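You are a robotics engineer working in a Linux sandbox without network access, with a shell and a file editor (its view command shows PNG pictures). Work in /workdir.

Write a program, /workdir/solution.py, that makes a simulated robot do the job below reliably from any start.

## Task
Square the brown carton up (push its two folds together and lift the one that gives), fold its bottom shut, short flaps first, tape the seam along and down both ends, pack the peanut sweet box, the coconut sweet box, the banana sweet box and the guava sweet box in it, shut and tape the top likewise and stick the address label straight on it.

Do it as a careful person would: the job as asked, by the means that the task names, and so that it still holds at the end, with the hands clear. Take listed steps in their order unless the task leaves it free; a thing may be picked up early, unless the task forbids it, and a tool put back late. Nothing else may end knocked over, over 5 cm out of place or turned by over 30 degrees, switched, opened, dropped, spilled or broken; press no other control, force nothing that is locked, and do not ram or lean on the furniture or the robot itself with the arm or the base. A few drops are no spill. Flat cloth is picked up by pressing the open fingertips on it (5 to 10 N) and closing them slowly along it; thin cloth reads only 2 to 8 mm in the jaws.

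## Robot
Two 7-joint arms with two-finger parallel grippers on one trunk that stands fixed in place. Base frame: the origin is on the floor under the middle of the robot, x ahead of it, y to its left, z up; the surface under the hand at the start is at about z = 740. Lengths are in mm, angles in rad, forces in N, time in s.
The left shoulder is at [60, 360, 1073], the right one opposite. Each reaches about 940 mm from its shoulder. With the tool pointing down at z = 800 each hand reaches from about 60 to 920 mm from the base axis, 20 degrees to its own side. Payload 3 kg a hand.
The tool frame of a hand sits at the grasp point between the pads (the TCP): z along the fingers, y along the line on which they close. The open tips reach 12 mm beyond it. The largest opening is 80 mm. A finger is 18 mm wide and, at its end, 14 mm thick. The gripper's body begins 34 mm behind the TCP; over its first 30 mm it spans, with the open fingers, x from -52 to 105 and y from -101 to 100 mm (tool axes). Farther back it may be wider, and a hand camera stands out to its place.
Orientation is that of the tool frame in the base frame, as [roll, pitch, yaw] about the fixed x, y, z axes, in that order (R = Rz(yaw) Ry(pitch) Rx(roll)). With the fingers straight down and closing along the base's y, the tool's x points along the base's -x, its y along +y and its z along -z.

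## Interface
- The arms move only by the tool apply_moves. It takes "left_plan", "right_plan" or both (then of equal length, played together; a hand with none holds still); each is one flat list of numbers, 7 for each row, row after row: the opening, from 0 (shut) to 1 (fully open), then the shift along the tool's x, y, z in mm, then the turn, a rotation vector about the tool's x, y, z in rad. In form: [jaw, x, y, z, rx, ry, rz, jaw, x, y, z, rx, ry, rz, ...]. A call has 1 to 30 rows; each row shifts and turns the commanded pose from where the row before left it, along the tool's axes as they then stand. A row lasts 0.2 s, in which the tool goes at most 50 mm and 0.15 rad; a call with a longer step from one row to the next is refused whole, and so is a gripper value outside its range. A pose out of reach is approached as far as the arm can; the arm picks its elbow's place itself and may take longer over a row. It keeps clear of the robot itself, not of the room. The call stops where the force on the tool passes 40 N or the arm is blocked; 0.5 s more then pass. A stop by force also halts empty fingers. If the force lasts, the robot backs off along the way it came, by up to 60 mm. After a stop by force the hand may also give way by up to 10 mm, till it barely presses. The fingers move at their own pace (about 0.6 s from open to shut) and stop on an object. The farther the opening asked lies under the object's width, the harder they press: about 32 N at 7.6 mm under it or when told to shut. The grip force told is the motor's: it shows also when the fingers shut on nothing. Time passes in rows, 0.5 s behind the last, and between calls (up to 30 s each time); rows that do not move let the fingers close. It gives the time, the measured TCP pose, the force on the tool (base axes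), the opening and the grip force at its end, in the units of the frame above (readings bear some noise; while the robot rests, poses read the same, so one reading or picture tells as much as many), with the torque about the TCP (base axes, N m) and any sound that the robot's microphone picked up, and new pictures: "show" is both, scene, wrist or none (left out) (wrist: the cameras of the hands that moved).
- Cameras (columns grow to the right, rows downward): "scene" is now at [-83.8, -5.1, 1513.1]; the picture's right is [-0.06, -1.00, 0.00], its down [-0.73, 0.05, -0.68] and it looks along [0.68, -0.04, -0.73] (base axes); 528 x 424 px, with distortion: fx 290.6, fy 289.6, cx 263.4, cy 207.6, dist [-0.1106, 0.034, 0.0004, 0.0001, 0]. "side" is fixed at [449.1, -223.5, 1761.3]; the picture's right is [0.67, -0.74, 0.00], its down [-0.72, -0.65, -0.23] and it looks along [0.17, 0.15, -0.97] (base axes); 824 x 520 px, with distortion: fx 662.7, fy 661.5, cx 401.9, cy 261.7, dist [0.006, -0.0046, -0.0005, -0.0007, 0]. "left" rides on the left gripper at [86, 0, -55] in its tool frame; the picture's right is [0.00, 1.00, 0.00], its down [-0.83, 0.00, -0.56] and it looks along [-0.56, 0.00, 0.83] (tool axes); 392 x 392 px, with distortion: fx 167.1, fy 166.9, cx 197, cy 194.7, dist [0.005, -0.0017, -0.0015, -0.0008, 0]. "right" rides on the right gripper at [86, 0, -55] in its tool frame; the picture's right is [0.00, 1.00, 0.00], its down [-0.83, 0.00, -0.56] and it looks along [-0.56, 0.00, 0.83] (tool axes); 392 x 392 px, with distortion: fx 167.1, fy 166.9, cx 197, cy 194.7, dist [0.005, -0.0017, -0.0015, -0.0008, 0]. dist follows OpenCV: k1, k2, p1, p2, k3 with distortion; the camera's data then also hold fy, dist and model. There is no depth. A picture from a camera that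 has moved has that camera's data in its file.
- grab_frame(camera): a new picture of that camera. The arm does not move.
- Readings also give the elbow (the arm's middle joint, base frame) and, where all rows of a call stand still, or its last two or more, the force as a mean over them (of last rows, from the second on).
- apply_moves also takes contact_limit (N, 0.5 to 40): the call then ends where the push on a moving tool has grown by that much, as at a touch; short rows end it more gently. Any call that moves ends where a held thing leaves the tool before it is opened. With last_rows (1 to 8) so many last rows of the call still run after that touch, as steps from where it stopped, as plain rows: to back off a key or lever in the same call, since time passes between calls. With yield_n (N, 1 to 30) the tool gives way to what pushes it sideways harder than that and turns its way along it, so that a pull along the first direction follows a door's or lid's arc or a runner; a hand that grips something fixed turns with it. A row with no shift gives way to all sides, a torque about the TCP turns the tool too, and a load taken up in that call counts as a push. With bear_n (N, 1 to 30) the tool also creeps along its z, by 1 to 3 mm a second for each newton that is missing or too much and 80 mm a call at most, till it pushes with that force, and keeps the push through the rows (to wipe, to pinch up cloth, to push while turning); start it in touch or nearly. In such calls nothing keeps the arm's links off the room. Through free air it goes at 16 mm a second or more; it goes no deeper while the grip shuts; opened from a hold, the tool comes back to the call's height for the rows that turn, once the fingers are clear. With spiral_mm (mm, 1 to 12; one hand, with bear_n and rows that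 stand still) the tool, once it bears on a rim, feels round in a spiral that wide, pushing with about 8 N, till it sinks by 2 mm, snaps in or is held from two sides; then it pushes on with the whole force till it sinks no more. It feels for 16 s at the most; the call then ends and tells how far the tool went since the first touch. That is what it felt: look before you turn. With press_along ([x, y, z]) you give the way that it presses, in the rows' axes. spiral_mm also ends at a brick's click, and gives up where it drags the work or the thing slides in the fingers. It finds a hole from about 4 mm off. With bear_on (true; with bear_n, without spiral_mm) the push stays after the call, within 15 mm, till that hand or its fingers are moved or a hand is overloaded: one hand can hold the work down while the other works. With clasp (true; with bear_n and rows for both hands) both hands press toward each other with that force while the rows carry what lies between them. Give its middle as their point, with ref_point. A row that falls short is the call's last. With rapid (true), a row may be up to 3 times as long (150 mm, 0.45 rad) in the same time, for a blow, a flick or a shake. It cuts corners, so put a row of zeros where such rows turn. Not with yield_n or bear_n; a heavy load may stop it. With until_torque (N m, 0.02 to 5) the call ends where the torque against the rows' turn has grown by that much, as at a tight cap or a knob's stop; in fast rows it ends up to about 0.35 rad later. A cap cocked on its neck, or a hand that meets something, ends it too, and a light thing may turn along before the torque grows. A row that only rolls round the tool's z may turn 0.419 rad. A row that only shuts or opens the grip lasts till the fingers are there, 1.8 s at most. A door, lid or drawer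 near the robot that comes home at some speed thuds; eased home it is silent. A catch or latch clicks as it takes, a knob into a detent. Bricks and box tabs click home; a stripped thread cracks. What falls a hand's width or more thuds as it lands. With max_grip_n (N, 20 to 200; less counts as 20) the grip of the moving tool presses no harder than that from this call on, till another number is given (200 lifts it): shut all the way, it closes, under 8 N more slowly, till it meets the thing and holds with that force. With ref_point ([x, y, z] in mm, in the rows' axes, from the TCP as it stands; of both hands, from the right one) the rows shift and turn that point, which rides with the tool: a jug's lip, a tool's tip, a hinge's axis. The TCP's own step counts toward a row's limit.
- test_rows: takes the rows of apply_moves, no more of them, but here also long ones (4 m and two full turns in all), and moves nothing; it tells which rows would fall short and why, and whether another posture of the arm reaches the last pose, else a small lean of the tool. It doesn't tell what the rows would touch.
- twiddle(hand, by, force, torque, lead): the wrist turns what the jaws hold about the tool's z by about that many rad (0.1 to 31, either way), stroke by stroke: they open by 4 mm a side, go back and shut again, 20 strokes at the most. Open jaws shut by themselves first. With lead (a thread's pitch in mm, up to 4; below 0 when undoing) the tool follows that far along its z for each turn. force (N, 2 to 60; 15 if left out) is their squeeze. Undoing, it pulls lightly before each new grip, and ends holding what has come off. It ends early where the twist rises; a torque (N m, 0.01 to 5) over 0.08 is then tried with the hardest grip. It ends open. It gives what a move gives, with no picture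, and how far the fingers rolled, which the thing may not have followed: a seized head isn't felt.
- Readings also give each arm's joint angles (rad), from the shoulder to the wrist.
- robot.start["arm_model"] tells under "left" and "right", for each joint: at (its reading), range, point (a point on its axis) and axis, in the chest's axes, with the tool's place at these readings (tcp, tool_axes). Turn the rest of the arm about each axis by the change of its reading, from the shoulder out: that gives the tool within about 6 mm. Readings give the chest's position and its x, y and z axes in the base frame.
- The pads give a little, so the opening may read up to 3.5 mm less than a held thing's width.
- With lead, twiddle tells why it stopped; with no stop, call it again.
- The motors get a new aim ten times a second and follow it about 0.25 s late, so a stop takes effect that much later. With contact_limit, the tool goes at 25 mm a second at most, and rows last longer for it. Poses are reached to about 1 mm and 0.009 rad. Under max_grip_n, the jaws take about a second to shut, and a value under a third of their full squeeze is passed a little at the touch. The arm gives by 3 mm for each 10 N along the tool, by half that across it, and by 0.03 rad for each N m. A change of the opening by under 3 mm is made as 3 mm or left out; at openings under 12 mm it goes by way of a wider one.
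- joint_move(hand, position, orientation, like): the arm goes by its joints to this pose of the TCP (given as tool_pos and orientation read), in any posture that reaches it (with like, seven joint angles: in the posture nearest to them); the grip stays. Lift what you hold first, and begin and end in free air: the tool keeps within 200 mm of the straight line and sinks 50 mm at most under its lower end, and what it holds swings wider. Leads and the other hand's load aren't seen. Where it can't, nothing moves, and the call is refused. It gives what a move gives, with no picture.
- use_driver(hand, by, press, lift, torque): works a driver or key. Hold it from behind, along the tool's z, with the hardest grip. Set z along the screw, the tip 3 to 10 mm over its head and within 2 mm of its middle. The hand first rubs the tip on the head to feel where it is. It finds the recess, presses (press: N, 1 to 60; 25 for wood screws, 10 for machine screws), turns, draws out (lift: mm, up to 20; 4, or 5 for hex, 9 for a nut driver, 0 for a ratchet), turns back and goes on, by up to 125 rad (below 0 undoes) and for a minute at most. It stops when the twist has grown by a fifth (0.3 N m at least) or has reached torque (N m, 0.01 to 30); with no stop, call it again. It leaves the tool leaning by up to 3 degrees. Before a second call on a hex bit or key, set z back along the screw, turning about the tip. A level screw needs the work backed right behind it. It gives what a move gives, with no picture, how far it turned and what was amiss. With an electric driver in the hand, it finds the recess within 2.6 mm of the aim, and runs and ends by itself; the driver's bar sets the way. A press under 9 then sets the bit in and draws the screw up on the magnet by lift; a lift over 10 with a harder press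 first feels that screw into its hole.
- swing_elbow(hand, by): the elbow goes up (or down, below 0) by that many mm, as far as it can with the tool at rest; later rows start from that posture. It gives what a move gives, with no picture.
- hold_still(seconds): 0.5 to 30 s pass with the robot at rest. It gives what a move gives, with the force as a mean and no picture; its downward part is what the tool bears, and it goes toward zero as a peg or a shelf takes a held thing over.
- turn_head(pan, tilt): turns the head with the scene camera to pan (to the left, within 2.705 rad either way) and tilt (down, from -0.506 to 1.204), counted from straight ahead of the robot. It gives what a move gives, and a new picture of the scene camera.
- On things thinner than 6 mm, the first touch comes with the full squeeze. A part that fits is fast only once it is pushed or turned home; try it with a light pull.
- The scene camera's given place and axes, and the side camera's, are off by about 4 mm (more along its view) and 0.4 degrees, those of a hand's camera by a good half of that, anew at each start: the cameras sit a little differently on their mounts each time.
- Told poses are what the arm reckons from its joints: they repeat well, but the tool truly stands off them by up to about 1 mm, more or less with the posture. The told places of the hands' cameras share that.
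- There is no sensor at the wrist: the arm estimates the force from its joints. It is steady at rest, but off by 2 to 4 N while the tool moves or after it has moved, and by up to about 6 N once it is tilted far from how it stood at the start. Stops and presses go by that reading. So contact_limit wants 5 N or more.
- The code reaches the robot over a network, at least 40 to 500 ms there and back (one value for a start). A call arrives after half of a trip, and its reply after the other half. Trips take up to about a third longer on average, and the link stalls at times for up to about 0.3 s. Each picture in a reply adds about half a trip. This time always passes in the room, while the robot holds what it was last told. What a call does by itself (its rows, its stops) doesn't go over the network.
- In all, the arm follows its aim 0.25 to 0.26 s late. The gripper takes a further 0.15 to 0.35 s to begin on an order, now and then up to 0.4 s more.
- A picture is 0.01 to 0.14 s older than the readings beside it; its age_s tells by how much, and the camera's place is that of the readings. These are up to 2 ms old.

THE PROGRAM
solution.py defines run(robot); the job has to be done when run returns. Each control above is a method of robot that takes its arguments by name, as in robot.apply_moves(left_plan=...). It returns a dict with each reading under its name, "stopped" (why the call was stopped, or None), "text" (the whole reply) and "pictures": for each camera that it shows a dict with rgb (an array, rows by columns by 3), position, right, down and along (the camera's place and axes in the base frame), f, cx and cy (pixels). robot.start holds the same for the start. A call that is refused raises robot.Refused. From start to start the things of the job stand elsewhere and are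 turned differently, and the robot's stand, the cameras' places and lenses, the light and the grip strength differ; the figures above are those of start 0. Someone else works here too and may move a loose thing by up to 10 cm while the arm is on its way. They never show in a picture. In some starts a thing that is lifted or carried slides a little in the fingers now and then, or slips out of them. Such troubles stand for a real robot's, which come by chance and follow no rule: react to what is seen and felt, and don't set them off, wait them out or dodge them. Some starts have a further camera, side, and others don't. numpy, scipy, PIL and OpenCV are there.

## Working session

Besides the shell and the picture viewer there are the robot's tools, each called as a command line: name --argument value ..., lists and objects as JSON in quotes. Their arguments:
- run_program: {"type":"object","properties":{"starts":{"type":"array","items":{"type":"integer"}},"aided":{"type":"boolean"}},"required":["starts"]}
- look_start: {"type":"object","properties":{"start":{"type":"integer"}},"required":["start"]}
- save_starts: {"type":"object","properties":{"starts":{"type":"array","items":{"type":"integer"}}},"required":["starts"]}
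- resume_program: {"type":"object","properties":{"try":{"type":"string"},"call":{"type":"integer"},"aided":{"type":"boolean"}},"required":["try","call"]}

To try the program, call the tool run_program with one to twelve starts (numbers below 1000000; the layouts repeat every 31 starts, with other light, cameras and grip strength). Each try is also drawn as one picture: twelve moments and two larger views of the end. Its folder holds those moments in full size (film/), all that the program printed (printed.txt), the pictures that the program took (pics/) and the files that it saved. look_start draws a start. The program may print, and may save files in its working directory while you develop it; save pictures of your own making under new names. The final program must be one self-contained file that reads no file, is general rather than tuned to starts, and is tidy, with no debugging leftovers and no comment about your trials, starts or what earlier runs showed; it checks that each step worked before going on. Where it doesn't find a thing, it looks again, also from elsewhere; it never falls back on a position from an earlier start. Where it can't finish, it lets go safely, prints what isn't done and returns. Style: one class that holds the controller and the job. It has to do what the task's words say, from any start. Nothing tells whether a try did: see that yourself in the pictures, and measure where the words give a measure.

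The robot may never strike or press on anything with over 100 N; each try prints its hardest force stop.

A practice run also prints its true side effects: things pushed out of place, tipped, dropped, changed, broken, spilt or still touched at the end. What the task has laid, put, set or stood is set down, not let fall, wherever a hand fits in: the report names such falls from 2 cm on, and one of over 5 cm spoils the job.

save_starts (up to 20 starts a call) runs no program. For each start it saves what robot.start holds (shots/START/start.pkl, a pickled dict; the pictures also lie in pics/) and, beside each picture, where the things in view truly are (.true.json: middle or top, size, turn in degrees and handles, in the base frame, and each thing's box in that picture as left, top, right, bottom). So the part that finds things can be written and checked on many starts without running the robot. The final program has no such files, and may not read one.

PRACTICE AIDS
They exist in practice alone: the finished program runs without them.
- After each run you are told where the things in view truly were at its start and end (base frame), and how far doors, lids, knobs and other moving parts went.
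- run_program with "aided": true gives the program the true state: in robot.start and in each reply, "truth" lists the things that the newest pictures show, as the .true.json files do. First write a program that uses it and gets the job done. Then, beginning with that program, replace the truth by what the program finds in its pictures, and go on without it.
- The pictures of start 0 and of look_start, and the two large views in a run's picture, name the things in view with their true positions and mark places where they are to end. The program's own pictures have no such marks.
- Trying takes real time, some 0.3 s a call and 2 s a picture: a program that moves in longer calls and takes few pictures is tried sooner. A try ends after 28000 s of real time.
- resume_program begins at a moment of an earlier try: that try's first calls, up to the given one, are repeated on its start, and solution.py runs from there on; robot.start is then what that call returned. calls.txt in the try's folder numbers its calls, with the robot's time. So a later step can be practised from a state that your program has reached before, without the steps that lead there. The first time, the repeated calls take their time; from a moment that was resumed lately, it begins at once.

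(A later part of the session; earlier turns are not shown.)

run_program --starts '[326,325,311,312,313,314,315,316,317,318,319,320]'

```text
start 326: the program ran to its end; ended at 1772 s after 1011 calls; force stops 0; side effects: none; picture: runs/114_start326/film.png
truly, at the start (base frame, mm): brown carton middle [580.0, -289.0, 742.0], turned -57.0 degrees; peanut sweet box middle [530.0, -75.0, 759.0], turned 4.0 degrees; brown carton inside top [542.0, -313.0, 818.0], turned -57.0 degrees; coconut sweet box middle [583.0, 214.0, 757.0], turned 8.0 degrees; banana sweet box middle [673.0, -6.0, 755.0], turned -75.0 degrees; guava sweet box middle [744.0, 109.0, 758.0], turned 111.0 degrees; address label middle [825.0, -103.0, 815.0], turned -62.0 degrees; brown carton left bottom flap middle [492.0, -309.0, 748.0], turned to 0.0 degrees (shut 90.0, open 0.0); brown carton front bottom flap middle [505.0, -336.0, 742.0], turned to 0.0 degrees (shut 90.0, open 0.0); brown carton left wall middle [564.0, -263.0, 748.0], turned to 2.0 degrees (shut 90.0, open 0.0); brown carton back bottom flap middle [585.0, -463.0, 751.0], turned to 0.0 degrees (shut 90.0, open 0.0); brown carton back wall middle [660.0, -415.0, 751.0], turned to 178.0 degrees (shut 90.0, open 0.0); brown carton left top flap middle [635.0, -218.0, 748.0], turned to 0.0 degrees (shut 90.0, open 0.0); brown carton front top flap middle [655.0, -241.0, 742.0], turned to 0.0 degrees (shut 90.0, open 0.0); brown carton back top flap middle [735.0, -367.0, 751.0], turned to 0.0 degrees (shut 90.0, open 0.0)
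truly, at the end (base frame, mm): brown carton middle [559.0, -137.0, 792.0], turned 0.0 degrees; peanut sweet box middle [619.0, -213.0, 766.0], turned -180.0 degrees; brown carton inside top [560.0, -214.0, 748.0], turned 0.0 degrees; coconut sweet box middle [514.0, -220.0, 764.0], turned 1.0 degrees; banana sweet box middle [616.0, -209.0, 800.0], turned 2.0 degrees; guava sweet box middle [511.0, -213.0, 799.0], turned 0.0 degrees; address label middle [556.0, -172.0, 845.0], turned -88.0 degrees; brown carton back top flap middle [560.0, -253.0, 843.0], turned to 90.2 degrees (shut 90.0, open 0.0); brown carton back wall middle [560.0, -291.0, 792.0], turned to 90.1 degrees (shut 90.0, open 0.0); brown carton left top flap middle [491.0, -214.0, 839.0], turned to 89.9 degrees (shut 90.0, open 0.0); brown carton left wall middle [453.0, -215.0, 792.0], turned to 89.9 degrees (shut 90.0, open 0.0); brown carton right top flap middle [628.0, -214.0, 839.0], turned to 89.9 degrees (shut 90.0, open 0.0); brown carton front top flap middle [560.0, -175.0, 843.0], turned to 90.2 degrees (shut 90.0, open 0.0); brown carton back bottom flap middle [560.0, -253.0, 742.0], turned to 90.0 degrees (shut 90.0, open 0.0); brown carton left bottom flap middle [491.0, -214.0, 745.0], turned to 89.7 degrees (shut 90.0, open 0.0)
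truly, parts that move: brown carton left bottom flap turns from 90 (shut) to 0 (open) degrees: 0 at the start, 0 to 103.3 on the way, 89.7 at the end; brown carton front bottom flap turns from 90 (shut) to 0 (open) degrees: 0 at the start, -76 to 90.3 on the way, 90 at the end; brown carton left wall turns from 90 (shut) to 0 (open) degrees: 2 at the start, 2 to 135 on the way, 89.9 at the end; brown carton back bottom flap turns from 90 (shut) to 0 (open) degrees: 0 at the start, -77 to 90.3 on the way, 90 at the end; brown carton back wall turns from 90 (shut) to 0 (open) degrees: 178 at the start, 45 to 178 on the way, 90.1 at the end; brown carton left top flap turns from 90 (shut) to 0 (open) degrees: 0 at the start, 0 to 103.5 on the way, 89.9 at the end; brown carton front top flap turns from 90 (shut) to 0 (open) degrees: 0 at the start, -77.1 to 90.3 on the way, 90.2 at the end; brown carton back top flap turns from 90 (shut) to 0 (open) degrees: 0 at the start, -77.4 to 90.3 on the way, 90.2 at the end
[coconut #448 put_sweet:1566 stopped in row 17 (left hand): the held thing left the tool] [tape2 #758 tape:1423 the tape gun has slid in the fingers] DONE

start 325: the program ran to its end; ended at 1170 s after 850 calls; force stops 0; side effects: peanut sweet box was let fall 2 cm into its place; picture: runs/114_start325/film.png
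truly, at the start (base frame, mm): brown carton middle [570.0, -301.0, 742.0], turned -69.0 degrees; peanut sweet box middle [542.0, -43.0, 759.0], turned -22.0 degrees; brown carton inside top [528.0, -317.0, 818.0], turned -69.0 degrees; coconut sweet box middle [500.0, 133.0, 757.0], turned 7.0 degrees; banana sweet box middle [695.0, -42.0, 755.0], turned -99.0 degrees; guava sweet box middle [657.0, 65.0, 758.0], turned -172.0 degrees; address label middle [808.0, -8.0, 815.0], turned -100.0 degrees; brown carton left bottom flap middle [480.0, -304.0, 748.0], turned to 0.0 degrees (shut 90.0, open 0.0); brown carton front bottom flap middle [487.0, -333.0, 742.0], turned to 0.0 degrees (shut 90.0, open 0.0); brown carton left wall middle [559.0, -273.0, 748.0], turned to 2.0 degrees (shut 90.0, open 0.0); brown carton left top flap middle [638.0, -242.0, 748.0], turned to 0.0 degrees (shut 90.0, open 0.0); brown carton front top flap middle [653.0, -268.0, 742.0], turned to 0.0 degrees (shut 90.0, open 0.0); brown carton back bottom flap middle [542.0, -473.0, 751.0], turned to 0.0 degrees (shut 90.0, open 0.0); brown carton back wall middle [625.0, -440.0, 751.0], turned to 178.0 degrees (shut 90.0, open 0.0); brown carton back top flap middle [707.0, -408.0, 751.0], turned to 0.0 degrees (shut 90.0, open 0.0); label feeder middle [840.0, -14.0, 777.0], turned -100.0 degrees
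truly, at the end (base frame, mm): brown carton middle [546.0, -121.0, 792.0], turned 1.0 degrees; peanut sweet box middle [605.0, -195.0, 766.0], turned 2.0 degrees; brown carton inside top [547.0, -198.0, 748.0], turned 1.0 degrees; coconut sweet box middle [497.0, -197.0, 764.0], turned -178.0 degrees; banana sweet box middle [601.0, -189.0, 800.0], turned -178.0 degrees; guava sweet box middle [499.0, -195.0, 799.0], turned 1.0 degrees; address label middle [537.0, -156.0, 845.0], turned -88.0 degrees; brown carton back top flap middle [548.0, -237.0, 843.0], turned to 90.2 degrees (shut 90.0, open 0.0); brown carton back wall middle [549.0, -275.0, 792.0], turned to 90.3 degrees (shut 90.0, open 0.0); brown carton left top flap middle [479.0, -199.0, 839.0], turned to 89.9 degrees (shut 90.0, open 0.0); brown carton left wall middle [441.0, -200.0, 792.0], turned to 89.7 degrees (shut 90.0, open 0.0); brown carton right top flap middle [616.0, -197.0, 839.0], turned to 89.9 degrees (shut 90.0, open 0.0); brown carton front top flap middle [547.0, -159.0, 843.0], turned to 90.3 degrees (shut 90.0, open 0.0); brown carton back bottom flap middle [548.0, -237.0, 742.0], turned to 90.0 degrees (shut 90.0, open 0.0)
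truly, parts that move: brown carton left bottom flap turns from 90 (shut) to 0 (open) degrees: 0 at the start, 0 to 105.6 on the way, 89.7 at the end; brown carton front bottom flap turns from 90 (shut) to 0 (open) degrees: 0 at the start, -76.1 to 90.3 on the way, 90 at the end; brown carton left wall turns from 90 (shut) to 0 (open) degrees: 2 at the start, 2 to 135 on the way, 89.7 at the end; brown carton left top flap turns from 90 (shut) to 0 (open) degrees: 0 at the start, 0 to 102.2 on the way, 89.9 at the end; brown carton front top flap turns from 90 (shut) to 0 (open) degrees: 0 at the start, -80.2 to 90.3 on the way, 90.3 at the end; brown carton back bottom flap turns from 90 (shut) to 0 (open) degrees: 0 at the start, -77.1 to 90.3 on the way, 90 at the end; brown carton back wall turns from 90 (shut) to 0 (open) degrees: 178 at the start, 45 to 178 on the way, 90.3 at the end; brown carton back top flap turns from 90 (shut) to 0 (open) degrees: 0 at the start, -77 to 90.3 on the way, 90.2 at the end
DONE

start 311: the program ran to its end; ended at 1267 s after 858 calls; force stops 0; side effects: none; picture: runs/114_start311/film.png
truly, at the start (base frame, mm): peanut sweet box middle [590.0, -40.0, 759.0], turned -87.0 degrees; brown carton inside top [763.0, -187.0, 818.0], turned -179.0 degrees; coconut sweet box middle [552.0, 102.0, 757.0], turned -16.0 degrees; banana sweet box middle [721.0, -27.0, 755.0], turned -173.0 degrees; guava sweet box middle [662.0, 116.0, 758.0], turned 81.0 degrees; address label middle [813.0, 10.0, 815.0], turned -90.0 degrees; brown carton right top flap middle [586.0, -320.0, 744.0], turned to -0.0 degrees (shut 90.0, open 0.0); brown carton back top flap middle [616.0, -323.0, 751.0], turned to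 0.0 degrees (shut 90.0, open 0.0); brown carton right wall middle [584.0, -235.0, 744.0], turned to 2.0 degrees (shut 90.0, open 0.0); brown carton back wall middle [614.0, -234.0, 751.0], turned to 178.0 degrees (shut 90.0, open 0.0); brown carton right bottom flap middle [582.0, -150.0, 744.0], turned to -0.0 degrees (shut 90.0, open 0.0); brown carton back bottom flap middle [612.0, -146.0, 751.0], turned to 0.0 degrees (shut 90.0, open 0.0); brown carton front top flap middle [766.0, -320.0, 742.0], turned to 0.0 degrees (shut 90.0, open 0.0); brown carton left top flap middle [796.0, -316.0, 748.0], turned to 0.0 degrees (shut 90.0, open 0.0); brown carton left wall middle [794.0, -231.0, 748.0], turned to 2.0 degrees (shut 90.0, open 0.0); label feeder middle [846.0, 10.0, 777.0], turned -90.0 degrees
truly, at the end (base frame, mm): brown carton middle [575.0, -96.0, 792.0], turned 0.0 degrees; peanut sweet box middle [629.0, -177.0, 766.0], turned -1.0 degrees; brown carton inside top [575.0, -173.0, 748.0], turned 0.0 degrees; coconut sweet box middle [527.0, -179.0, 764.0], turned -179.0 degrees; banana sweet box middle [628.0, -170.0, 800.0], turned -179.0 degrees; guava sweet box middle [527.0, -174.0, 799.0], turned 0.0 degrees; address label middle [568.0, -133.0, 845.0], turned -90.0 degrees; brown carton back top flap middle [576.0, -212.0, 843.0], turned to 90.2 degrees (shut 90.0, open 0.0); brown carton back wall middle [576.0, -250.0, 792.0], turned to 90.2 degrees (shut 90.0, open 0.0); brown carton left top flap middle [507.0, -174.0, 839.0], turned to 89.9 degrees (shut 90.0, open 0.0); brown carton left wall middle [469.0, -174.0, 792.0], turned to 89.8 degrees (shut 90.0, open 0.0); red tape gun middle [716.0, -669.0, 769.0], turned 9.0 degrees
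truly, parts that move: brown carton right top flap turns from 90 (shut) to 0 (open) degrees: -0 at the start, -0 to 102.9 on the way, 89.9 at the end; brown carton back top flap turns from 90 (shut) to 0 (open) degrees: 0 at the start, -76.2 to 90.3 on the way, 90.2 at the end; brown carton right wall turns from 90 (shut) to 0 (open) degrees: 2 at the start, 2 to 135 on the way, 89.8 at the end; brown carton back wall turns from 90 (shut) to 0 (open) degrees: 178 at the start, 45 to 178 on the way, 90.2 at the end; brown carton right bottom flap turns from 90 (shut) to 0 (open) degrees: -0 at the start, -0 to 101 on the way, 89.8 at the end; brown carton back bottom flap turns from 90 (shut) to 0 (open) degrees: 0 at the start, -76.2 to 90.3 on the way, 90 at the end; brown carton front top flap turns from 90 (shut) to 0 (open) degrees: 0 at the start, -75.9 to 90.3 on the way, 90.3 at the end; brown carton left top flap turns from 90 (shut) to 0 (open) degrees: 0 at the start, 0 to 102.2 on the way, 89.9 at the end
[guava #565 put_sweet:1566 stopped in row 7 (left hand): the held thing left the tool] DONE

start 312: the program ran to its end; ended at 1069 s after 755 calls; force stops 0; side effects: coconut sweet box was let fall 3 cm into its place; picture: runs/114_start312/film.png
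truly, at the start (base frame, mm): brown carton middle [669.0, -178.0, 742.0], turned -99.0 degrees; peanut sweet box middle [563.0, 56.0, 759.0], turned -23.0 degrees; brown carton inside top [625.0, -171.0, 818.0], turned -99.0 degrees; coconut sweet box middle [578.0, 203.0, 757.0], turned 140.0 degrees; banana sweet box middle [695.0, 19.0, 755.0], turned -178.0 degrees; guava sweet box middle [686.0, 258.0, 758.0], turned -164.0 degrees; address label middle [813.0, 110.0, 815.0], turned -90.0 degrees; brown carton back bottom flap middle [557.0, -312.0, 751.0], turned to 0.0 degrees (shut 90.0, open 0.0); brown carton back wall middle [645.0, -326.0, 751.0], turned to 178.0 degrees (shut 90.0, open 0.0); brown carton front bottom flap middle [581.0, -164.0, 742.0], turned to 0.0 degrees (shut 90.0, open 0.0); brown carton left bottom flap middle [590.0, -135.0, 748.0], turned to 0.0 degrees (shut 90.0, open 0.0); brown carton left wall middle [673.0, -148.0, 748.0], turned to 2.0 degrees (shut 90.0, open 0.0); brown carton back top flap middle [732.0, -340.0, 751.0], turned to 0.0 degrees (shut 90.0, open 0.0); brown carton front top flap middle [756.0, -192.0, 742.0], turned to 0.0 degrees (shut 90.0, open 0.0); brown carton left top flap middle [757.0, -162.0, 748.0], turned to 0.0 degrees (shut 90.0, open 0.0); red tape gun middle [714.0, -566.0, 769.0], turned 10.0 degrees
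truly, at the end (base frame, mm): brown carton middle [612.0, -70.0, 792.0], turned 0.0 degrees; peanut sweet box middle [669.0, -149.0, 766.0], turned -2.0 degrees; brown carton inside top [612.0, -147.0, 748.0], turned 0.0 degrees; coconut sweet box middle [564.0, -151.0, 764.0], turned 2.0 degrees; banana sweet box middle [667.0, -146.0, 800.0], turned 180.0 degrees; guava sweet box middle [567.0, -149.0, 799.0], turned 0.0 degrees; address label middle [602.0, -108.0, 845.0], turned -89.0 degrees; red tape gun middle [716.0, -570.0, 769.0], turned 9.0 degrees; brown carton back top flap middle [612.0, -186.0, 843.0], turned to 90.3 degrees (shut 90.0, open 0.0); brown carton back wall middle [612.0, -224.0, 792.0], turned to 90.2 degrees (shut 90.0, open 0.0); brown carton left top flap middle [543.0, -147.0, 839.0], turned to 90.0 degrees (shut 90.0, open 0.0)
truly, parts that move: brown carton back bottom flap turns from 90 (shut) to 0 (open) degrees: 0 at the start, -77.1 to 90.3 on the way, 90 at the end; brown carton back wall turns from 90 (shut) to 0 (open) degrees: 178 at the start, 45 to 178 on the way, 90.2 at the end; brown carton front bottom flap turns from 90 (shut) to 0 (open) degrees: 0 at the start, -76.6 to 90.3 on the way, 90 at the end; brown carton left bottom flap turns from 90 (shut) to 0 (open) degrees: 0 at the start, 0 to 105.4 on the way, 89.7 at the end; brown carton left wall turns from 90 (shut) to 0 (open) degrees: 2 at the start, 2 to 135 on the way, 89.8 at the end; brown carton back top flap turns from 90 (shut) to 0 (open) degrees: 0 at the start, -75.7 to 90.3 on the way, 90.3 at the end; brown carton front top flap turns from 90 (shut) to 0 (open) degrees: 0 at the start, -75.5 to 90.3 on the way, 90.3 at the end; brown carton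 left top flap turns from 90 (shut) to 0 (open) degrees: 0 at the start, 0 to 103.6 on the way, 90 at the end
DONE

start 313: the program ran to its end; ended at 1286 s after 982 calls; force stops 0; side effects: peanut sweet box was let fall 2 cm into its place; picture: runs/114_start313/film.png
truly, at the start (base frame, mm): brown carton middle [628.0, -229.0, 742.0], turned -79.0 degrees; peanut sweet box middle [624.0, -1.0, 759.0], turned -76.0 degrees; brown carton inside top [585.0, -238.0, 818.0], turned -79.0 degrees; coconut sweet box middle [586.0, 145.0, 757.0], turned 135.0 degrees; banana sweet box middle [730.0, -8.0, 755.0], turned 66.0 degrees; guava sweet box middle [714.0, 176.0, 758.0], turned 56.0 degrees; address label middle [839.0, 13.0, 815.0], turned -121.0 degrees; brown carton back bottom flap middle [570.0, -393.0, 751.0], turned to 0.0 degrees (shut 90.0, open 0.0); brown carton front bottom flap middle [541.0, -246.0, 742.0], turned to 0.0 degrees (shut 90.0, open 0.0); brown carton left bottom flap middle [539.0, -216.0, 748.0], turned to 0.0 degrees (shut 90.0, open 0.0); brown carton back wall middle [658.0, -376.0, 751.0], turned to 178.0 degrees (shut 90.0, open 0.0); brown carton left wall middle [623.0, -200.0, 748.0], turned to 2.0 degrees (shut 90.0, open 0.0); brown carton back top flap middle [745.0, -359.0, 751.0], turned to 0.0 degrees (shut 90.0, open 0.0); brown carton left top flap middle [706.0, -183.0, 748.0], turned to 0.0 degrees (shut 90.0, open 0.0); brown carton front top flap middle [716.0, -212.0, 742.0], turned to 0.0 degrees (shut 90.0, open 0.0); label feeder middle [868.0, -4.0, 777.0], turned -121.0 degrees
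truly, at the end (base frame, mm): brown carton middle [577.0, -97.0, 792.0], turned 0.0 degrees; peanut sweet box middle [636.0, -177.0, 766.0], turned -1.0 degrees; brown carton inside top [577.0, -174.0, 748.0], turned 0.0 degrees; coconut sweet box middle [528.0, -181.0, 764.0], turned -1.0 degrees; banana sweet box middle [632.0, -174.0, 800.0], turned -179.0 degrees; guava sweet box middle [529.0, -176.0, 799.0], turned 0.0 degrees; address label middle [570.0, -135.0, 845.0], turned -89.0 degrees; brown carton back top flap middle [577.0, -213.0, 843.0], turned to 90.3 degrees (shut 90.0, open 0.0); brown carton back wall middle [577.0, -251.0, 792.0], turned to 90.2 degrees (shut 90.0, open 0.0); brown carton left top flap middle [508.0, -174.0, 839.0], turned to 89.9 degrees (shut 90.0, open 0.0); brown carton left wall middle [470.0, -174.0, 792.0], turned to 89.8 degrees (shut 90.0, open 0.0)
truly, parts that move: brown carton back bottom flap turns from 90 (shut) to 0 (open) degrees: 0 at the start, -76.4 to 90.3 on the way, 90 at the end; brown carton front bottom flap turns from 90 (shut) to 0 (open) degrees: 0 at the start, -75.9 to 90.3 on the way, 90 at the end; brown carton left bottom flap turns from 90 (shut) to 0 (open) degrees: 0 at the start, 0 to 102.7 on the way, 89.7 at the end; brown carton back wall turns from 90 (shut) to 0 (open) degrees: 178 at the start, 45 to 178 on the way, 90.2 at the end; brown carton left wall turns from 90 (shut) to 0 (open) degrees: 2 at the start, 2 to 135 on the way, 89.8 at the end; brown carton back top flap turns from 90 (shut) to 0 (open) degrees: 0 at the start, -77 to 90.3 on the way, 90.3 at the end; brown carton left top flap turns from 90 (shut) to 0 (open) degrees: 0 at the start, 0 to 101.9 on the way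, 89.9 at the end; brown carton front top flap turns from 90 (shut) to 0 (open) degrees: 0 at the start, -75.4 to 90.3 on the way, 90.3 at the end
[square_up #73 take_sweet:1517 stopped in row 6 (left hand): the held thing left the tool] [square_up #111 take_sweet:1517 stopped in row 6 (left hand): the held thing left the tool] [tape #421 tape:1426 the tape does not come off the gun] DONE

start 314: the program ran to its end; ended at 895 s after 585 calls; force stops 0; side effects: peanut sweet box was let fall 2 cm into its place; picture: runs/114_start314/film.png
truly, at the start (base frame, mm): brown carton middle [657.0, -71.0, 742.0], turned -94.0 degrees; peanut sweet box middle [536.0, 143.0, 759.0], turned 34.0 degrees; brown carton inside top [613.0, -68.0, 818.0], turned -94.0 degrees; coconut sweet box middle [554.0, 292.0, 757.0], turned -70.0 degrees; banana sweet box middle [714.0, 113.0, 755.0], turned 81.0 degrees; guava sweet box middle [832.0, 276.0, 758.0], turned -102.0 degrees; address label middle [830.0, 110.0, 815.0], turned -82.0 degrees; brown carton back bottom flap middle [559.0, -215.0, 751.0], turned to 0.0 degrees (shut 90.0, open 0.0); brown carton back wall middle [648.0, -221.0, 751.0], turned to 178.0 degrees (shut 90.0, open 0.0); brown carton front bottom flap middle [569.0, -66.0, 742.0], turned to 0.0 degrees (shut 90.0, open 0.0); brown carton left bottom flap middle [575.0, -36.0, 748.0], turned to 0.0 degrees (shut 90.0, open 0.0); brown carton back top flap middle [737.0, -226.0, 751.0], turned to 0.0 degrees (shut 90.0, open 0.0); brown carton left wall middle [659.0, -41.0, 748.0], turned to 2.0 degrees (shut 90.0, open 0.0); brown carton front top flap middle [746.0, -77.0, 742.0], turned to 0.0 degrees (shut 90.0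, open 0.0); brown carton left top flap middle [744.0, -46.0, 748.0], turned to 0.0 degrees (shut 90.0, open 0.0); label feeder middle [863.0, 114.0, 777.0], turned -82.0 degrees
truly, at the end (base frame, mm): brown carton middle [568.0, -119.0, 792.0], turned 0.0 degrees; peanut sweet box middle [619.0, -199.0, 766.0], turned 179.0 degrees; brown carton inside top [568.0, -195.0, 748.0], turned 0.0 degrees; coconut sweet box middle [554.0, 292.0, 757.0], turned -70.0 degrees; banana sweet box middle [712.0, 124.0, 755.0], turned -45.0 degrees; guava sweet box middle [832.0, 276.0, 758.0], turned -102.0 degrees; address label middle [830.0, 110.0, 815.0], turned -82.0 degrees; brown carton back top flap middle [567.0, -298.0, 871.0], turned to -43.0 degrees (shut 90.0, open 0.0); brown carton left top flap middle [461.0, -195.0, 877.0], turned to 0.0 degrees (shut 90.0, open 0.0); brown carton back wall middle [567.0, -272.0, 792.0], turned to 90.2 degrees (shut 90.0, open 0.0); brown carton left wall middle [461.0, -195.0, 792.0], turned to 89.8 degrees (shut 90.0, open 0.0); brown carton right top flap middle [675.0, -196.0, 877.0], turned to 0.0 degrees (shut 90.0, open 0.0); brown carton back bottom flap middle [568.0, -234.0, 742.0], turned to 90.2 degrees (shut 90.0, open 0.0)
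truly, parts that move: brown carton back bottom flap turns from 90 (shut) to 0 (open) degrees: 0 at the start, -76.8 to 90.3 on the way, 90.2 at the end; brown carton back wall turns from 90 (shut) to 0 (open) degrees: 178 at the start, 45 to 178 on the way, 90.2 at the end; brown carton front bottom flap turns from 90 (shut) to 0 (open) degrees: 0 at the start, -76 to 90.3 on the way, 90.2 at the end; brown carton left bottom flap turns from 90 (shut) to 0 (open) degrees: 0 at the start, 0 to 103.5 on the way, 89.9 at the end; brown carton back top flap turns from 90 (shut) to 0 (open) degrees: 0 at the start, -77.3 to 8.4 on the way, -43 at the end; brown carton left wall turns from 90 (shut) to 0 (open) degrees: 2 at the start, 2 to 135 on the way, 89.8 at the end; brown carton front top flap turns from 90 (shut) to 0 (open) degrees: 0 at the start, -75.7 to 8.8 on the way, -42.1 at the end; brown carton left top flap turns from 90 (shut) to 0 (open) degrees: 0 at the start, 0 to 0 on the way, 0 at the end
[peanut #441 pack:1595 the peanut sweet box is not seen in the carton] [peanut #479 drag:912 the left hand would meet the carton] [peanut #508 drag:912 the left hand would meet the carton] [peanut #537 drag:912 the left hand would meet the carton] [peanut #566 drag:912 the left hand would meet the carton] FAILED peanut

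start 315: the program ran to its end; ended at 1079 s after 816 calls; force stops 0; side effects: coconut sweet box was let fall 3 cm into its place; picture: runs/114_start315/film.png
truly, at the start (base frame, mm): peanut sweet box middle [513.0, -55.0, 759.0], turned 126.0 degrees; brown carton inside top [656.0, -224.0, 818.0], turned -109.0 degrees; coconut sweet box middle [555.0, 179.0, 757.0], turned 104.0 degrees; banana sweet box middle [702.0, 153.0, 755.0], turned -32.0 degrees; guava sweet box middle [544.0, 74.0, 758.0], turned -177.0 degrees; address label middle [656.0, -42.0, 815.0], turned -76.0 degrees; brown carton back bottom flap middle [564.0, -351.0, 751.0], turned to 0.0 degrees (shut 90.0, open 0.0); brown carton back wall middle [648.0, -381.0, 751.0], turned to 178.0 degrees (shut 90.0, open 0.0); label feeder middle [688.0, -34.0, 777.0], turned -76.0 degrees; brown carton front bottom flap middle [614.0, -210.0, 742.0], turned to 0.0 degrees (shut 90.0, open 0.0); brown carton back top flap middle [732.0, -410.0, 751.0], turned to 0.0 degrees (shut 90.0, open 0.0); brown carton left bottom flap middle [627.0, -183.0, 748.0], turned to 0.0 degrees (shut 90.0, open 0.0); brown carton left wall middle [708.0, -211.0, 748.0], turned to 2.0 degrees (shut 90.0, open 0.0); brown carton front top flap middle [781.0, -269.0, 742.0], turned to 0.0 degrees (shut 90.0, open 0.0); brown carton left top flap middle [788.0, -239.0, 748.0], turned to 0.0 degrees (shut 90.0, open 0.0)
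truly, at the end (base frame, mm): brown carton middle [534.0, -160.0, 792.0], turned 1.0 degrees; peanut sweet box middle [595.0, -240.0, 766.0], turned -179.0 degrees; brown carton inside top [535.0, -237.0, 748.0], turned 1.0 degrees; coconut sweet box middle [485.0, -246.0, 764.0], turned 0.0 degrees; banana sweet box middle [591.0, -239.0, 800.0], turned 1.0 degrees; guava sweet box middle [486.0, -239.0, 799.0], turned 1.0 degrees; address label middle [525.0, -200.0, 845.0], turned -89.0 degrees; brown carton back top flap middle [536.0, -276.0, 843.0], turned to 90.3 degrees (shut 90.0, open 0.0); brown carton back wall middle [536.0, -314.0, 792.0], turned to 90.2 degrees (shut 90.0, open 0.0); brown carton left top flap middle [467.0, -238.0, 839.0], turned to 90.0 degrees (shut 90.0, open 0.0); brown carton left wall middle [428.0, -239.0, 792.0], turned to 89.8 degrees (shut 90.0, open 0.0); brown carton right top flap middle [604.0, -236.0, 839.0], turned to 90.0 degrees (shut 90.0, open 0.0); brown carton front top flap middle [534.0, -198.0, 843.0], turned to 90.3 degrees (shut 90.0, open 0.0); brown carton back bottom flap middle [536.0, -276.0, 742.0], turned to 90.0 degrees (shut 90.0, open 0.0); brown carton left bottom flap middle [467.0, -238.0, 745.0], turned to 89.7 degrees (shut 90.0, open 0.0); red tape gun middle [702.0, -670.0, 769.0], turned 30.0 degrees
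truly, parts that move: brown carton back bottom flap turns from 90 (shut) to 0 (open) degrees: 0 at the start, -77.5 to 90.3 on the way, 90 at the end; brown carton back wall turns from 90 (shut) to 0 (open) degrees: 178 at the start, 45 to 178 on the way, 90.2 at the end; brown carton front bottom flap turns from 90 (shut) to 0 (open) degrees: 0 at the start, -75.4 to 90.3 on the way, 90 at the end; brown carton back top flap turns from 90 (shut) to 0 (open) degrees: 0 at the start, -76.3 to 90.3 on the way, 90.3 at the end; brown carton left bottom flap turns from 90 (shut) to 0 (open) degrees: 0 at the start, 0 to 106.8 on the way, 89.7 at the end; brown carton left wall turns from 90 (shut) to 0 (open) degrees: 2 at the start, 2 to 135 on the way, 89.8 at the end; brown carton front top flap turns from 90 (shut) to 0 (open) degrees: 0 at the start, -75.6 to 90.3 on the way, 90.3 at the end; brown carton left top flap turns from 90 (shut) to 0 (open) degrees: 0 at the start, 0 to 103 on the way, 90 at the end
[guava #483 confirm:792 the guava has been moved] DONE

start 316: the program ran to its end; ended at 1283 s after 898 calls; force stops 0; side effects: coconut sweet box was let fall 2 cm into its place; picture: runs/114_start316/film.png
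truly, at the start (base frame, mm): brown carton middle [761.0, -146.0, 742.0], turned -108.0 degrees; peanut sweet box middle [636.0, 150.0, 759.0], turned 90.0 degrees; brown carton inside top [718.0, -132.0, 818.0], turned -108.0 degrees; coconut sweet box middle [626.0, 294.0, 757.0], turned 125.0 degrees; banana sweet box middle [717.0, 56.0, 755.0], turned -163.0 degrees; guava sweet box middle [863.0, 96.0, 758.0], turned 143.0 degrees; address label middle [778.0, 274.0, 815.0], turned -83.0 degrees; brown carton back bottom flap middle [629.0, -261.0, 751.0], turned to 0.0 degrees (shut 90.0, open 0.0); brown carton back wall middle [714.0, -288.0, 751.0], turned to 178.0 degrees (shut 90.0, open 0.0); brown carton front bottom flap middle [676.0, -118.0, 742.0], turned to 0.0 degrees (shut 90.0, open 0.0); brown carton left bottom flap middle [690.0, -91.0, 748.0], turned to 0.0 degrees (shut 90.0, open 0.0); brown carton back top flap middle [798.0, -316.0, 751.0], turned to 0.0 degrees (shut 90.0, open 0.0); brown carton left wall middle [770.0, -117.0, 748.0], turned to 2.0 degrees (shut 90.0, open 0.0); label feeder middle [810.0, 278.0, 777.0], turned -83.0 degrees; brown carton front top flap middle [845.0, -174.0, 742.0], turned to 0.0 degrees (shut 90.0, open 0.0); brown carton left top flap middle [851.0, -144.0, 748.0], turned to 0.0 degrees (shut 90.0, open 0.0)
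truly, at the end (base frame, mm): brown carton middle [630.0, -39.0, 792.0], turned 2.0 degrees; peanut sweet box middle [688.0, -114.0, 766.0], turned -178.0 degrees; brown carton inside top [632.0, -116.0, 748.0], turned 2.0 degrees; coconut sweet box middle [584.0, -125.0, 764.0], turned -178.0 degrees; banana sweet box middle [687.0, -116.0, 800.0], turned -179.0 degrees; guava sweet box middle [584.0, -118.0, 799.0], turned 1.0 degrees; address label middle [623.0, -77.0, 845.0], turned -88.0 degrees
truly, parts that move: brown carton back bottom flap turns from 90 (shut) to 0 (open) degrees: 0 at the start, -78.3 to 90.3 on the way, 90 at the end; brown carton back wall turns from 90 (shut) to 0 (open) degrees: 178 at the start, 45 to 178 on the way, 90.2 at the end; brown carton front bottom flap turns from 90 (shut) to 0 (open) degrees: 0 at the start, -76.3 to 90.3 on the way, 90 at the end; brown carton left bottom flap turns from 90 (shut) to 0 (open) degrees: 0 at the start, 0 to 103.6 on the way, 89.7 at the end; brown carton back top flap turns from 90 (shut) to 0 (open) degrees: 0 at the start, -76.7 to 90.3 on the way, 90.3 at the end; brown carton left wall turns from 90 (shut) to 0 (open) degrees: 2 at the start, 2 to 135 on the way, 89.8 at the end; brown carton front top flap turns from 90 (shut) to 0 (open) degrees: 0 at the start, -76.3 to 90.3 on the way, 90.3 at the end; brown carton left top flap turns from 90 (shut) to 0 (open) degrees: 0 at the start, 0 to 102.4 on the way, 89.9 at the end
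[square_up #66 confirm:792 the coconut has been moved] [tape #357 take_gun:1329 the tape gun has slid in the fingers] DONE

start 317: the program ran to its end; ended at 1339 s after 784 calls; force stops 0; side effects: coconut sweet box was let fall 3 cm into its place; picture: runs/114_start317/film.png
truly, at the start (base frame, mm): brown carton middle [575.0, -213.0, 742.0], turned -78.0 degrees; peanut sweet box middle [474.0, 63.0, 759.0], turned 102.0 degrees; brown carton inside top [532.0, -223.0, 818.0], turned -78.0 degrees; coconut sweet box middle [479.0, 277.0, 757.0], turned 117.0 degrees; banana sweet box middle [601.0, 61.0, 755.0], turned 102.0 degrees; guava sweet box middle [695.0, 53.0, 758.0], turned 74.0 degrees; address label middle [671.0, 215.0, 815.0], turned -90.0 degrees; label feeder middle [704.0, 215.0, 777.0], turned -90.0 degrees; brown carton left bottom flap middle [486.0, -201.0, 748.0], turned to 0.0 degrees (shut 90.0, open 0.0); brown carton front bottom flap middle [488.0, -232.0, 742.0], turned to 0.0 degrees (shut 90.0, open 0.0); brown carton left wall middle [569.0, -184.0, 748.0], turned to 2.0 degrees (shut 90.0, open 0.0); brown carton back bottom flap middle [519.0, -378.0, 751.0], turned to 0.0 degrees (shut 90.0, open 0.0); brown carton left top flap middle [652.0, -166.0, 748.0], turned to 0.0 degrees (shut 90.0, open 0.0); brown carton front top flap middle [662.0, -195.0, 742.0], turned to 0.0 degrees (shut 90.0, open 0.0); brown carton back wall middle [606.0, -360.0, 751.0], turned to 178.0 degrees (shut 90.0, open 0.0); brown carton back top flap middle [693.0, -342.0, 751.0], turned to 0.0 degrees (shut 90.0, open 0.0)
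truly, at the end (base frame, mm): brown carton middle [563.0, -112.0, 792.0], turned 0.0 degrees; peanut sweet box middle [621.0, -186.0, 766.0], turned -179.0 degrees; brown carton inside top [563.0, -189.0, 748.0], turned 0.0 degrees; coconut sweet box middle [513.0, -193.0, 764.0], turned 2.0 degrees; banana sweet box middle [621.0, -185.0, 800.0], turned -180.0 degrees; guava sweet box middle [515.0, -187.0, 799.0], turned 0.0 degrees; address label middle [557.0, -148.0, 845.0], turned -89.0 degrees; brown carton back top flap middle [564.0, -227.0, 843.0], turned to 90.2 degrees (shut 90.0, open 0.0); brown carton back wall middle [564.0, -266.0, 792.0], turned to 90.2 degrees (shut 90.0, open 0.0); brown carton left top flap middle [495.0, -189.0, 839.0], turned to 89.9 degrees (shut 90.0, open 0.0); label feeder middle [704.0, 215.0, 777.0], turned -90.0 degrees; brown carton left wall middle [457.0, -189.0, 792.0], turned to 89.8 degrees (shut 90.0, open 0.0); red tape gun middle [724.0, -565.0, 769.0], turned 13.0 degrees; brown carton right top flap middle [632.0, -189.0, 839.0], turned to 89.9 degrees (shut 90.0, open 0.0); brown carton front top flap middle [563.0, -150.0, 843.0], turned to 90.2 degrees (shut 90.0, open 0.0)
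truly, parts that move: brown carton left bottom flap turns from 90 (shut) to 0 (open) degrees: 0 at the start, 0 to 106.8 on the way, 89.7 at the end; brown carton front bottom flap turns from 90 (shut) to 0 (open) degrees: 0 at the start, -76.2 to 90.3 on the way, 90 at the end; brown carton left wall turns from 90 (shut) to 0 (open) degrees: 2 at the start, 2 to 135 on the way, 89.8 at the end; brown carton back bottom flap turns from 90 (shut) to 0 (open) degrees: 0 at the start, -78.1 to 90.3 on the way, 90 at the end; brown carton left top flap turns from 90 (shut) to 0 (open) degrees: 0 at the start, 0 to 101.8 on the way, 89.9 at the end; brown carton front top flap turns from 90 (shut) to 0 (open) degrees: 0 at the start, -76.1 to 90.3 on the way, 90.2 at the end; brown carton back wall turns from 90 (shut) to 0 (open) degrees: 178 at the start, 45 to 178 on the way, 90.2 at the end; brown carton back top flap turns from 90 (shut) to 0 (open) degrees: 0 at the start, -76.5 to 90.3 on the way, 90.2 at the end
[tape2 #657 put_gun_down:1359 stopped in row 18 (right hand): the held thing left the tool] DONE

start 318: the program ran to its end; ended at 1154 s after 888 calls; force stops 0; side effects: coconut sweet box was let fall 3 cm into its place; picture: runs/114_start318/film.png
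truly, at the start (base frame, mm): brown carton middle [678.0, -287.0, 742.0], turned -92.0 degrees; peanut sweet box middle [570.0, -19.0, 759.0], turned 47.0 degrees; brown carton inside top [634.0, -285.0, 818.0], turned -92.0 degrees; coconut sweet box middle [646.0, 164.0, 757.0], turned 131.0 degrees; banana sweet box middle [696.0, -33.0, 755.0], turned 70.0 degrees; guava sweet box middle [710.0, 60.0, 758.0], turned 0.0 degrees; address label middle [831.0, -18.0, 815.0], turned -72.0 degrees; brown carton front bottom flap middle [589.0, -284.0, 742.0], turned to 0.0 degrees (shut 90.0, open 0.0); brown carton back bottom flap middle [583.0, -433.0, 751.0], turned to 0.0 degrees (shut 90.0, open 0.0); brown carton left bottom flap middle [595.0, -254.0, 748.0], turned to 0.0 degrees (shut 90.0, open 0.0); brown carton left wall middle [679.0, -257.0, 748.0], turned to 2.0 degrees (shut 90.0, open 0.0); brown carton back wall middle [672.0, -437.0, 751.0], turned to 178.0 degrees (shut 90.0, open 0.0); brown carton left top flap middle [764.0, -261.0, 748.0], turned to 0.0 degrees (shut 90.0, open 0.0); brown carton front top flap middle [767.0, -291.0, 742.0], turned to 0.0 degrees (shut 90.0, open 0.0); brown carton back top flap middle [761.0, -441.0, 751.0], turned to 0.0 degrees (shut 90.0, open 0.0); label feeder middle [863.0, -8.0, 777.0], turned -72.0 degrees
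truly, at the end (base frame, mm): brown carton middle [621.0, -63.0, 792.0], turned 0.0 degrees; peanut sweet box middle [678.0, -135.0, 766.0], turned 180.0 degrees; brown carton inside top [621.0, -140.0, 748.0], turned 0.0 degrees; coconut sweet box middle [573.0, -142.0, 764.0], turned 1.0 degrees; banana sweet box middle [678.0, -136.0, 800.0], turned 1.0 degrees; guava sweet box middle [576.0, -138.0, 799.0], turned -180.0 degrees; address label middle [613.0, -99.0, 845.0], turned -90.0 degrees; brown carton back wall middle [622.0, -217.0, 792.0], turned to 90.1 degrees (shut 90.0, open 0.0); brown carton back top flap middle [622.0, -179.0, 843.0], turned to 90.2 degrees (shut 90.0, open 0.0)
truly, parts that move: brown carton front bottom flap turns from 90 (shut) to 0 (open) degrees: 0 at the start, -75.5 to 90.3 on the way, 90 at the end; brown carton back bottom flap turns from 90 (shut) to 0 (open) degrees: 0 at the start, -75.2 to 90.2 on the way, 90 at the end; brown carton left bottom flap turns from 90 (shut) to 0 (open) degrees: 0 at the start, 0 to 101.1 on the way, 89.7 at the end; brown carton left wall turns from 90 (shut) to 0 (open) degrees: 2 at the start, 2 to 135 on the way, 89.9 at the end; brown carton back wall turns from 90 (shut) to 0 (open) degrees: 178 at the start, 45 to 178 on the way, 90.1 at the end; brown carton left top flap turns from 90 (shut) to 0 (open) degrees: 0 at the start, 0 to 102.3 on the way, 89.9 at the end; brown carton front top flap turns from 90 (shut) to 0 (open) degrees: 0 at the start, -76.8 to 90.3 on the way, 90.2 at the end; brown carton back top flap turns from 90 (shut) to 0 (open) degrees: 0 at the start, -76.7 to 90.3 on the way, 90.2 at the end
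[guava #547 confirm:792 the guava has been moved] DONE

start 319: the program ran to its end; ended at 1295 s after 806 calls; force stops 0; side effects: peanut sweet box was let fall 2 cm into its place; coconut sweet box was let fall 2 cm into its place; picture: runs/114_start319/film.png
truly, at the start (base frame, mm): brown carton middle [722.0, -158.0, 742.0], turned -102.0 degrees; peanut sweet box middle [641.0, 124.0, 759.0], turned -42.0 degrees; brown carton inside top [678.0, -149.0, 818.0], turned -102.0 degrees; coconut sweet box middle [639.0, 281.0, 757.0], turned -62.0 degrees; banana sweet box middle [756.0, 76.0, 755.0], turned -40.0 degrees; guava sweet box middle [764.0, 301.0, 758.0], turned 107.0 degrees; address label middle [871.0, 105.0, 815.0], turned -110.0 degrees; brown carton back bottom flap middle [604.0, -286.0, 751.0], turned to 0.0 degrees (shut 90.0, open 0.0); brown carton front bottom flap middle [635.0, -140.0, 742.0], turned to 0.0 degrees (shut 90.0, open 0.0); brown carton left bottom flap middle [645.0, -111.0, 748.0], turned to 0.0 degrees (shut 90.0, open 0.0); brown carton back wall middle [691.0, -305.0, 751.0], turned to 178.0 degrees (shut 90.0, open 0.0); brown carton left wall middle [728.0, -128.0, 748.0], turned to 2.0 degrees (shut 90.0, open 0.0); brown carton back top flap middle [778.0, -323.0, 751.0], turned to 0.0 degrees (shut 90.0, open 0.0); brown carton front top flap middle [809.0, -176.0, 742.0], turned to 0.0 degrees (shut 90.0, open 0.0); brown carton left top flap middle [811.0, -146.0, 748.0], turned to 0.0 degrees (shut 90.0, open 0.0); label feeder middle [902.0, 94.0, 777.0], turned -110.0 degrees
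truly, at the end (base frame, mm): brown carton middle [622.0, -48.0, 792.0], turned 1.0 degrees; peanut sweet box middle [685.0, -122.0, 766.0], turned 2.0 degrees; brown carton inside top [624.0, -125.0, 748.0], turned 1.0 degrees; coconut sweet box middle [576.0, -123.0, 764.0], turned -179.0 degrees; banana sweet box middle [679.0, -119.0, 800.0], turned 1.0 degrees; guava sweet box middle [577.0, -122.0, 799.0], turned 1.0 degrees; address label middle [618.0, -83.0, 845.0], turned -88.0 degrees
truly, parts that move: brown carton back bottom flap turns from 90 (shut) to 0 (open) degrees: 0 at the start, -77.3 to 90.3 on the way, 90 at the end; brown carton front bottom flap turns from 90 (shut) to 0 (open) degrees: 0 at the start, -76.2 to 90.3 on the way, 90 at the end; brown carton left bottom flap turns from 90 (shut) to 0 (open) degrees: 0 at the start, 0 to 103 on the way, 89.7 at the end; brown carton back wall turns from 90 (shut) to 0 (open) degrees: 178 at the start, 45 to 178 on the way, 90.3 at the end; brown carton left wall turns from 90 (shut) to 0 (open) degrees: 2 at the start, 2 to 135 on the way, 89.7 at the end; brown carton back top flap turns from 90 (shut) to 0 (open) degrees: 0 at the start, -76.1 to 90.3 on the way, 90.2 at the end; brown carton front top flap turns from 90 (shut) to 0 (open) degrees: 0 at the start, -76.7 to 90.3 on the way, 90.3 at the end; brown carton left top flap turns from 90 (shut) to 0 (open) degrees: 0 at the start, 0 to 101.3 on the way, 89.9 at the end
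DONE

start 320: the program ran to its end; ended at 1115 s after 764 calls; force stops 0; side effects: coconut sweet box was let fall 3 cm into its place; picture: runs/114_start320/film.png
truly, at the start (base frame, mm): brown carton middle [600.0, -55.0, 742.0], turned -90.0 degrees; peanut sweet box middle [486.0, 112.0, 759.0], turned 107.0 degrees; brown carton inside top [555.0, -55.0, 818.0], turned -90.0 degrees; coconut sweet box middle [496.0, 220.0, 757.0], turned 22.0 degrees; banana sweet box middle [610.0, 207.0, 755.0], turned 148.0 degrees; guava sweet box middle [670.0, 340.0, 758.0], turned 112.0 degrees; address label middle [713.0, 210.0, 815.0], turned -90.0 degrees; label feeder middle [746.0, 210.0, 777.0], turned -90.0 degrees; brown carton back bottom flap middle [511.0, -205.0, 751.0], turned to 0.0 degrees (shut 90.0, open 0.0); brown carton front bottom flap middle [511.0, -55.0, 742.0], turned to 0.0 degrees (shut 90.0, open 0.0); brown carton left bottom flap middle [515.0, -25.0, 748.0], turned to 0.0 degrees (shut 90.0, open 0.0); brown carton back wall middle [600.0, -205.0, 751.0], turned to 178.0 degrees (shut 90.0, open 0.0); brown carton left wall middle [600.0, -25.0, 748.0], turned to 2.0 degrees (shut 90.0, open 0.0); brown carton back top flap middle [689.0, -205.0, 751.0], turned to 0.0 degrees (shut 90.0, open 0.0); brown carton front top flap middle [689.0, -55.0, 742.0], turned to 0.0 degrees (shut 90.0, open 0.0); brown carton left top flap middle [685.0, -25.0, 748.0], turned to 0.0 degrees (shut 90.0, open 0.0)
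truly, at the end (base frame, mm): brown carton middle [567.0, -114.0, 792.0], turned 0.0 degrees; peanut sweet box middle [627.0, -192.0, 766.0], turned -1.0 degrees; coconut sweet box middle [517.0, -199.0, 764.0], turned -179.0 degrees; banana sweet box middle [625.0, -188.0, 800.0], turned -180.0 degrees; guava sweet box middle [517.0, -191.0, 799.0], turned 0.0 degrees; address label middle [560.0, -152.0, 845.0], turned -90.0 degrees; red tape gun middle [617.0, -470.0, 769.0], turned 10.0 degrees; brown carton back top flap middle [567.0, -229.0, 843.0], turned to 90.3 degrees (shut 90.0, open 0.0); brown carton back wall middle [567.0, -267.0, 792.0], turned to 90.1 degrees (shut 90.0, open 0.0); brown carton left top flap middle [498.0, -190.0, 839.0], turned to 89.9 degrees (shut 90.0, open 0.0); brown carton left wall middle [460.0, -190.0, 792.0], turned to 89.9 degrees (shut 90.0, open 0.0); label feeder middle [746.0, 210.0, 777.0], turned -90.0 degrees; brown carton right top flap middle [636.0, -191.0, 839.0], turned to 89.9 degrees (shut 90.0, open 0.0); brown carton front top flap middle [567.0, -152.0, 843.0], turned to 90.3 degrees (shut 90.0, open 0.0)
truly, parts that move: brown carton back bottom flap turns from 90 (shut) to 0 (open) degrees: 0 at the start, -75.9 to 90.3 on the way, 90 at the end; brown carton front bottom flap turns from 90 (shut) to 0 (open) degrees: 0 at the start, -75.7 to 90.3 on the way, 90 at the end; brown carton left bottom flap turns from 90 (shut) to 0 (open) degrees: 0 at the start, 0 to 103.9 on the way, 89.7 at the end; brown carton back wall turns from 90 (shut) to 0 (open) degrees: 178 at the start, 45 to 178 on the way, 90.1 at the end; brown carton left wall turns from 90 (shut) to 0 (open) degrees: 2 at the start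, 2 to 135 on the way, 89.9 at the end; brown carton back top flap turns from 90 (shut) to 0 (open) degrees: 0 at the start, -76.6 to 90.3 on the way, 90.3 at the end; brown carton front top flap turns from 90 (shut) to 0 (open) degrees: 0 at the start, -76.4 to 90.3 on the way, 90.3 at the end; brown carton left top flap turns from 90 (shut) to 0 (open) degrees: 0 at the start, 0 to 102.8 on the way, 89.9 at the end
[peanut #379 confirm:792 the peanut has been moved] DONE
```

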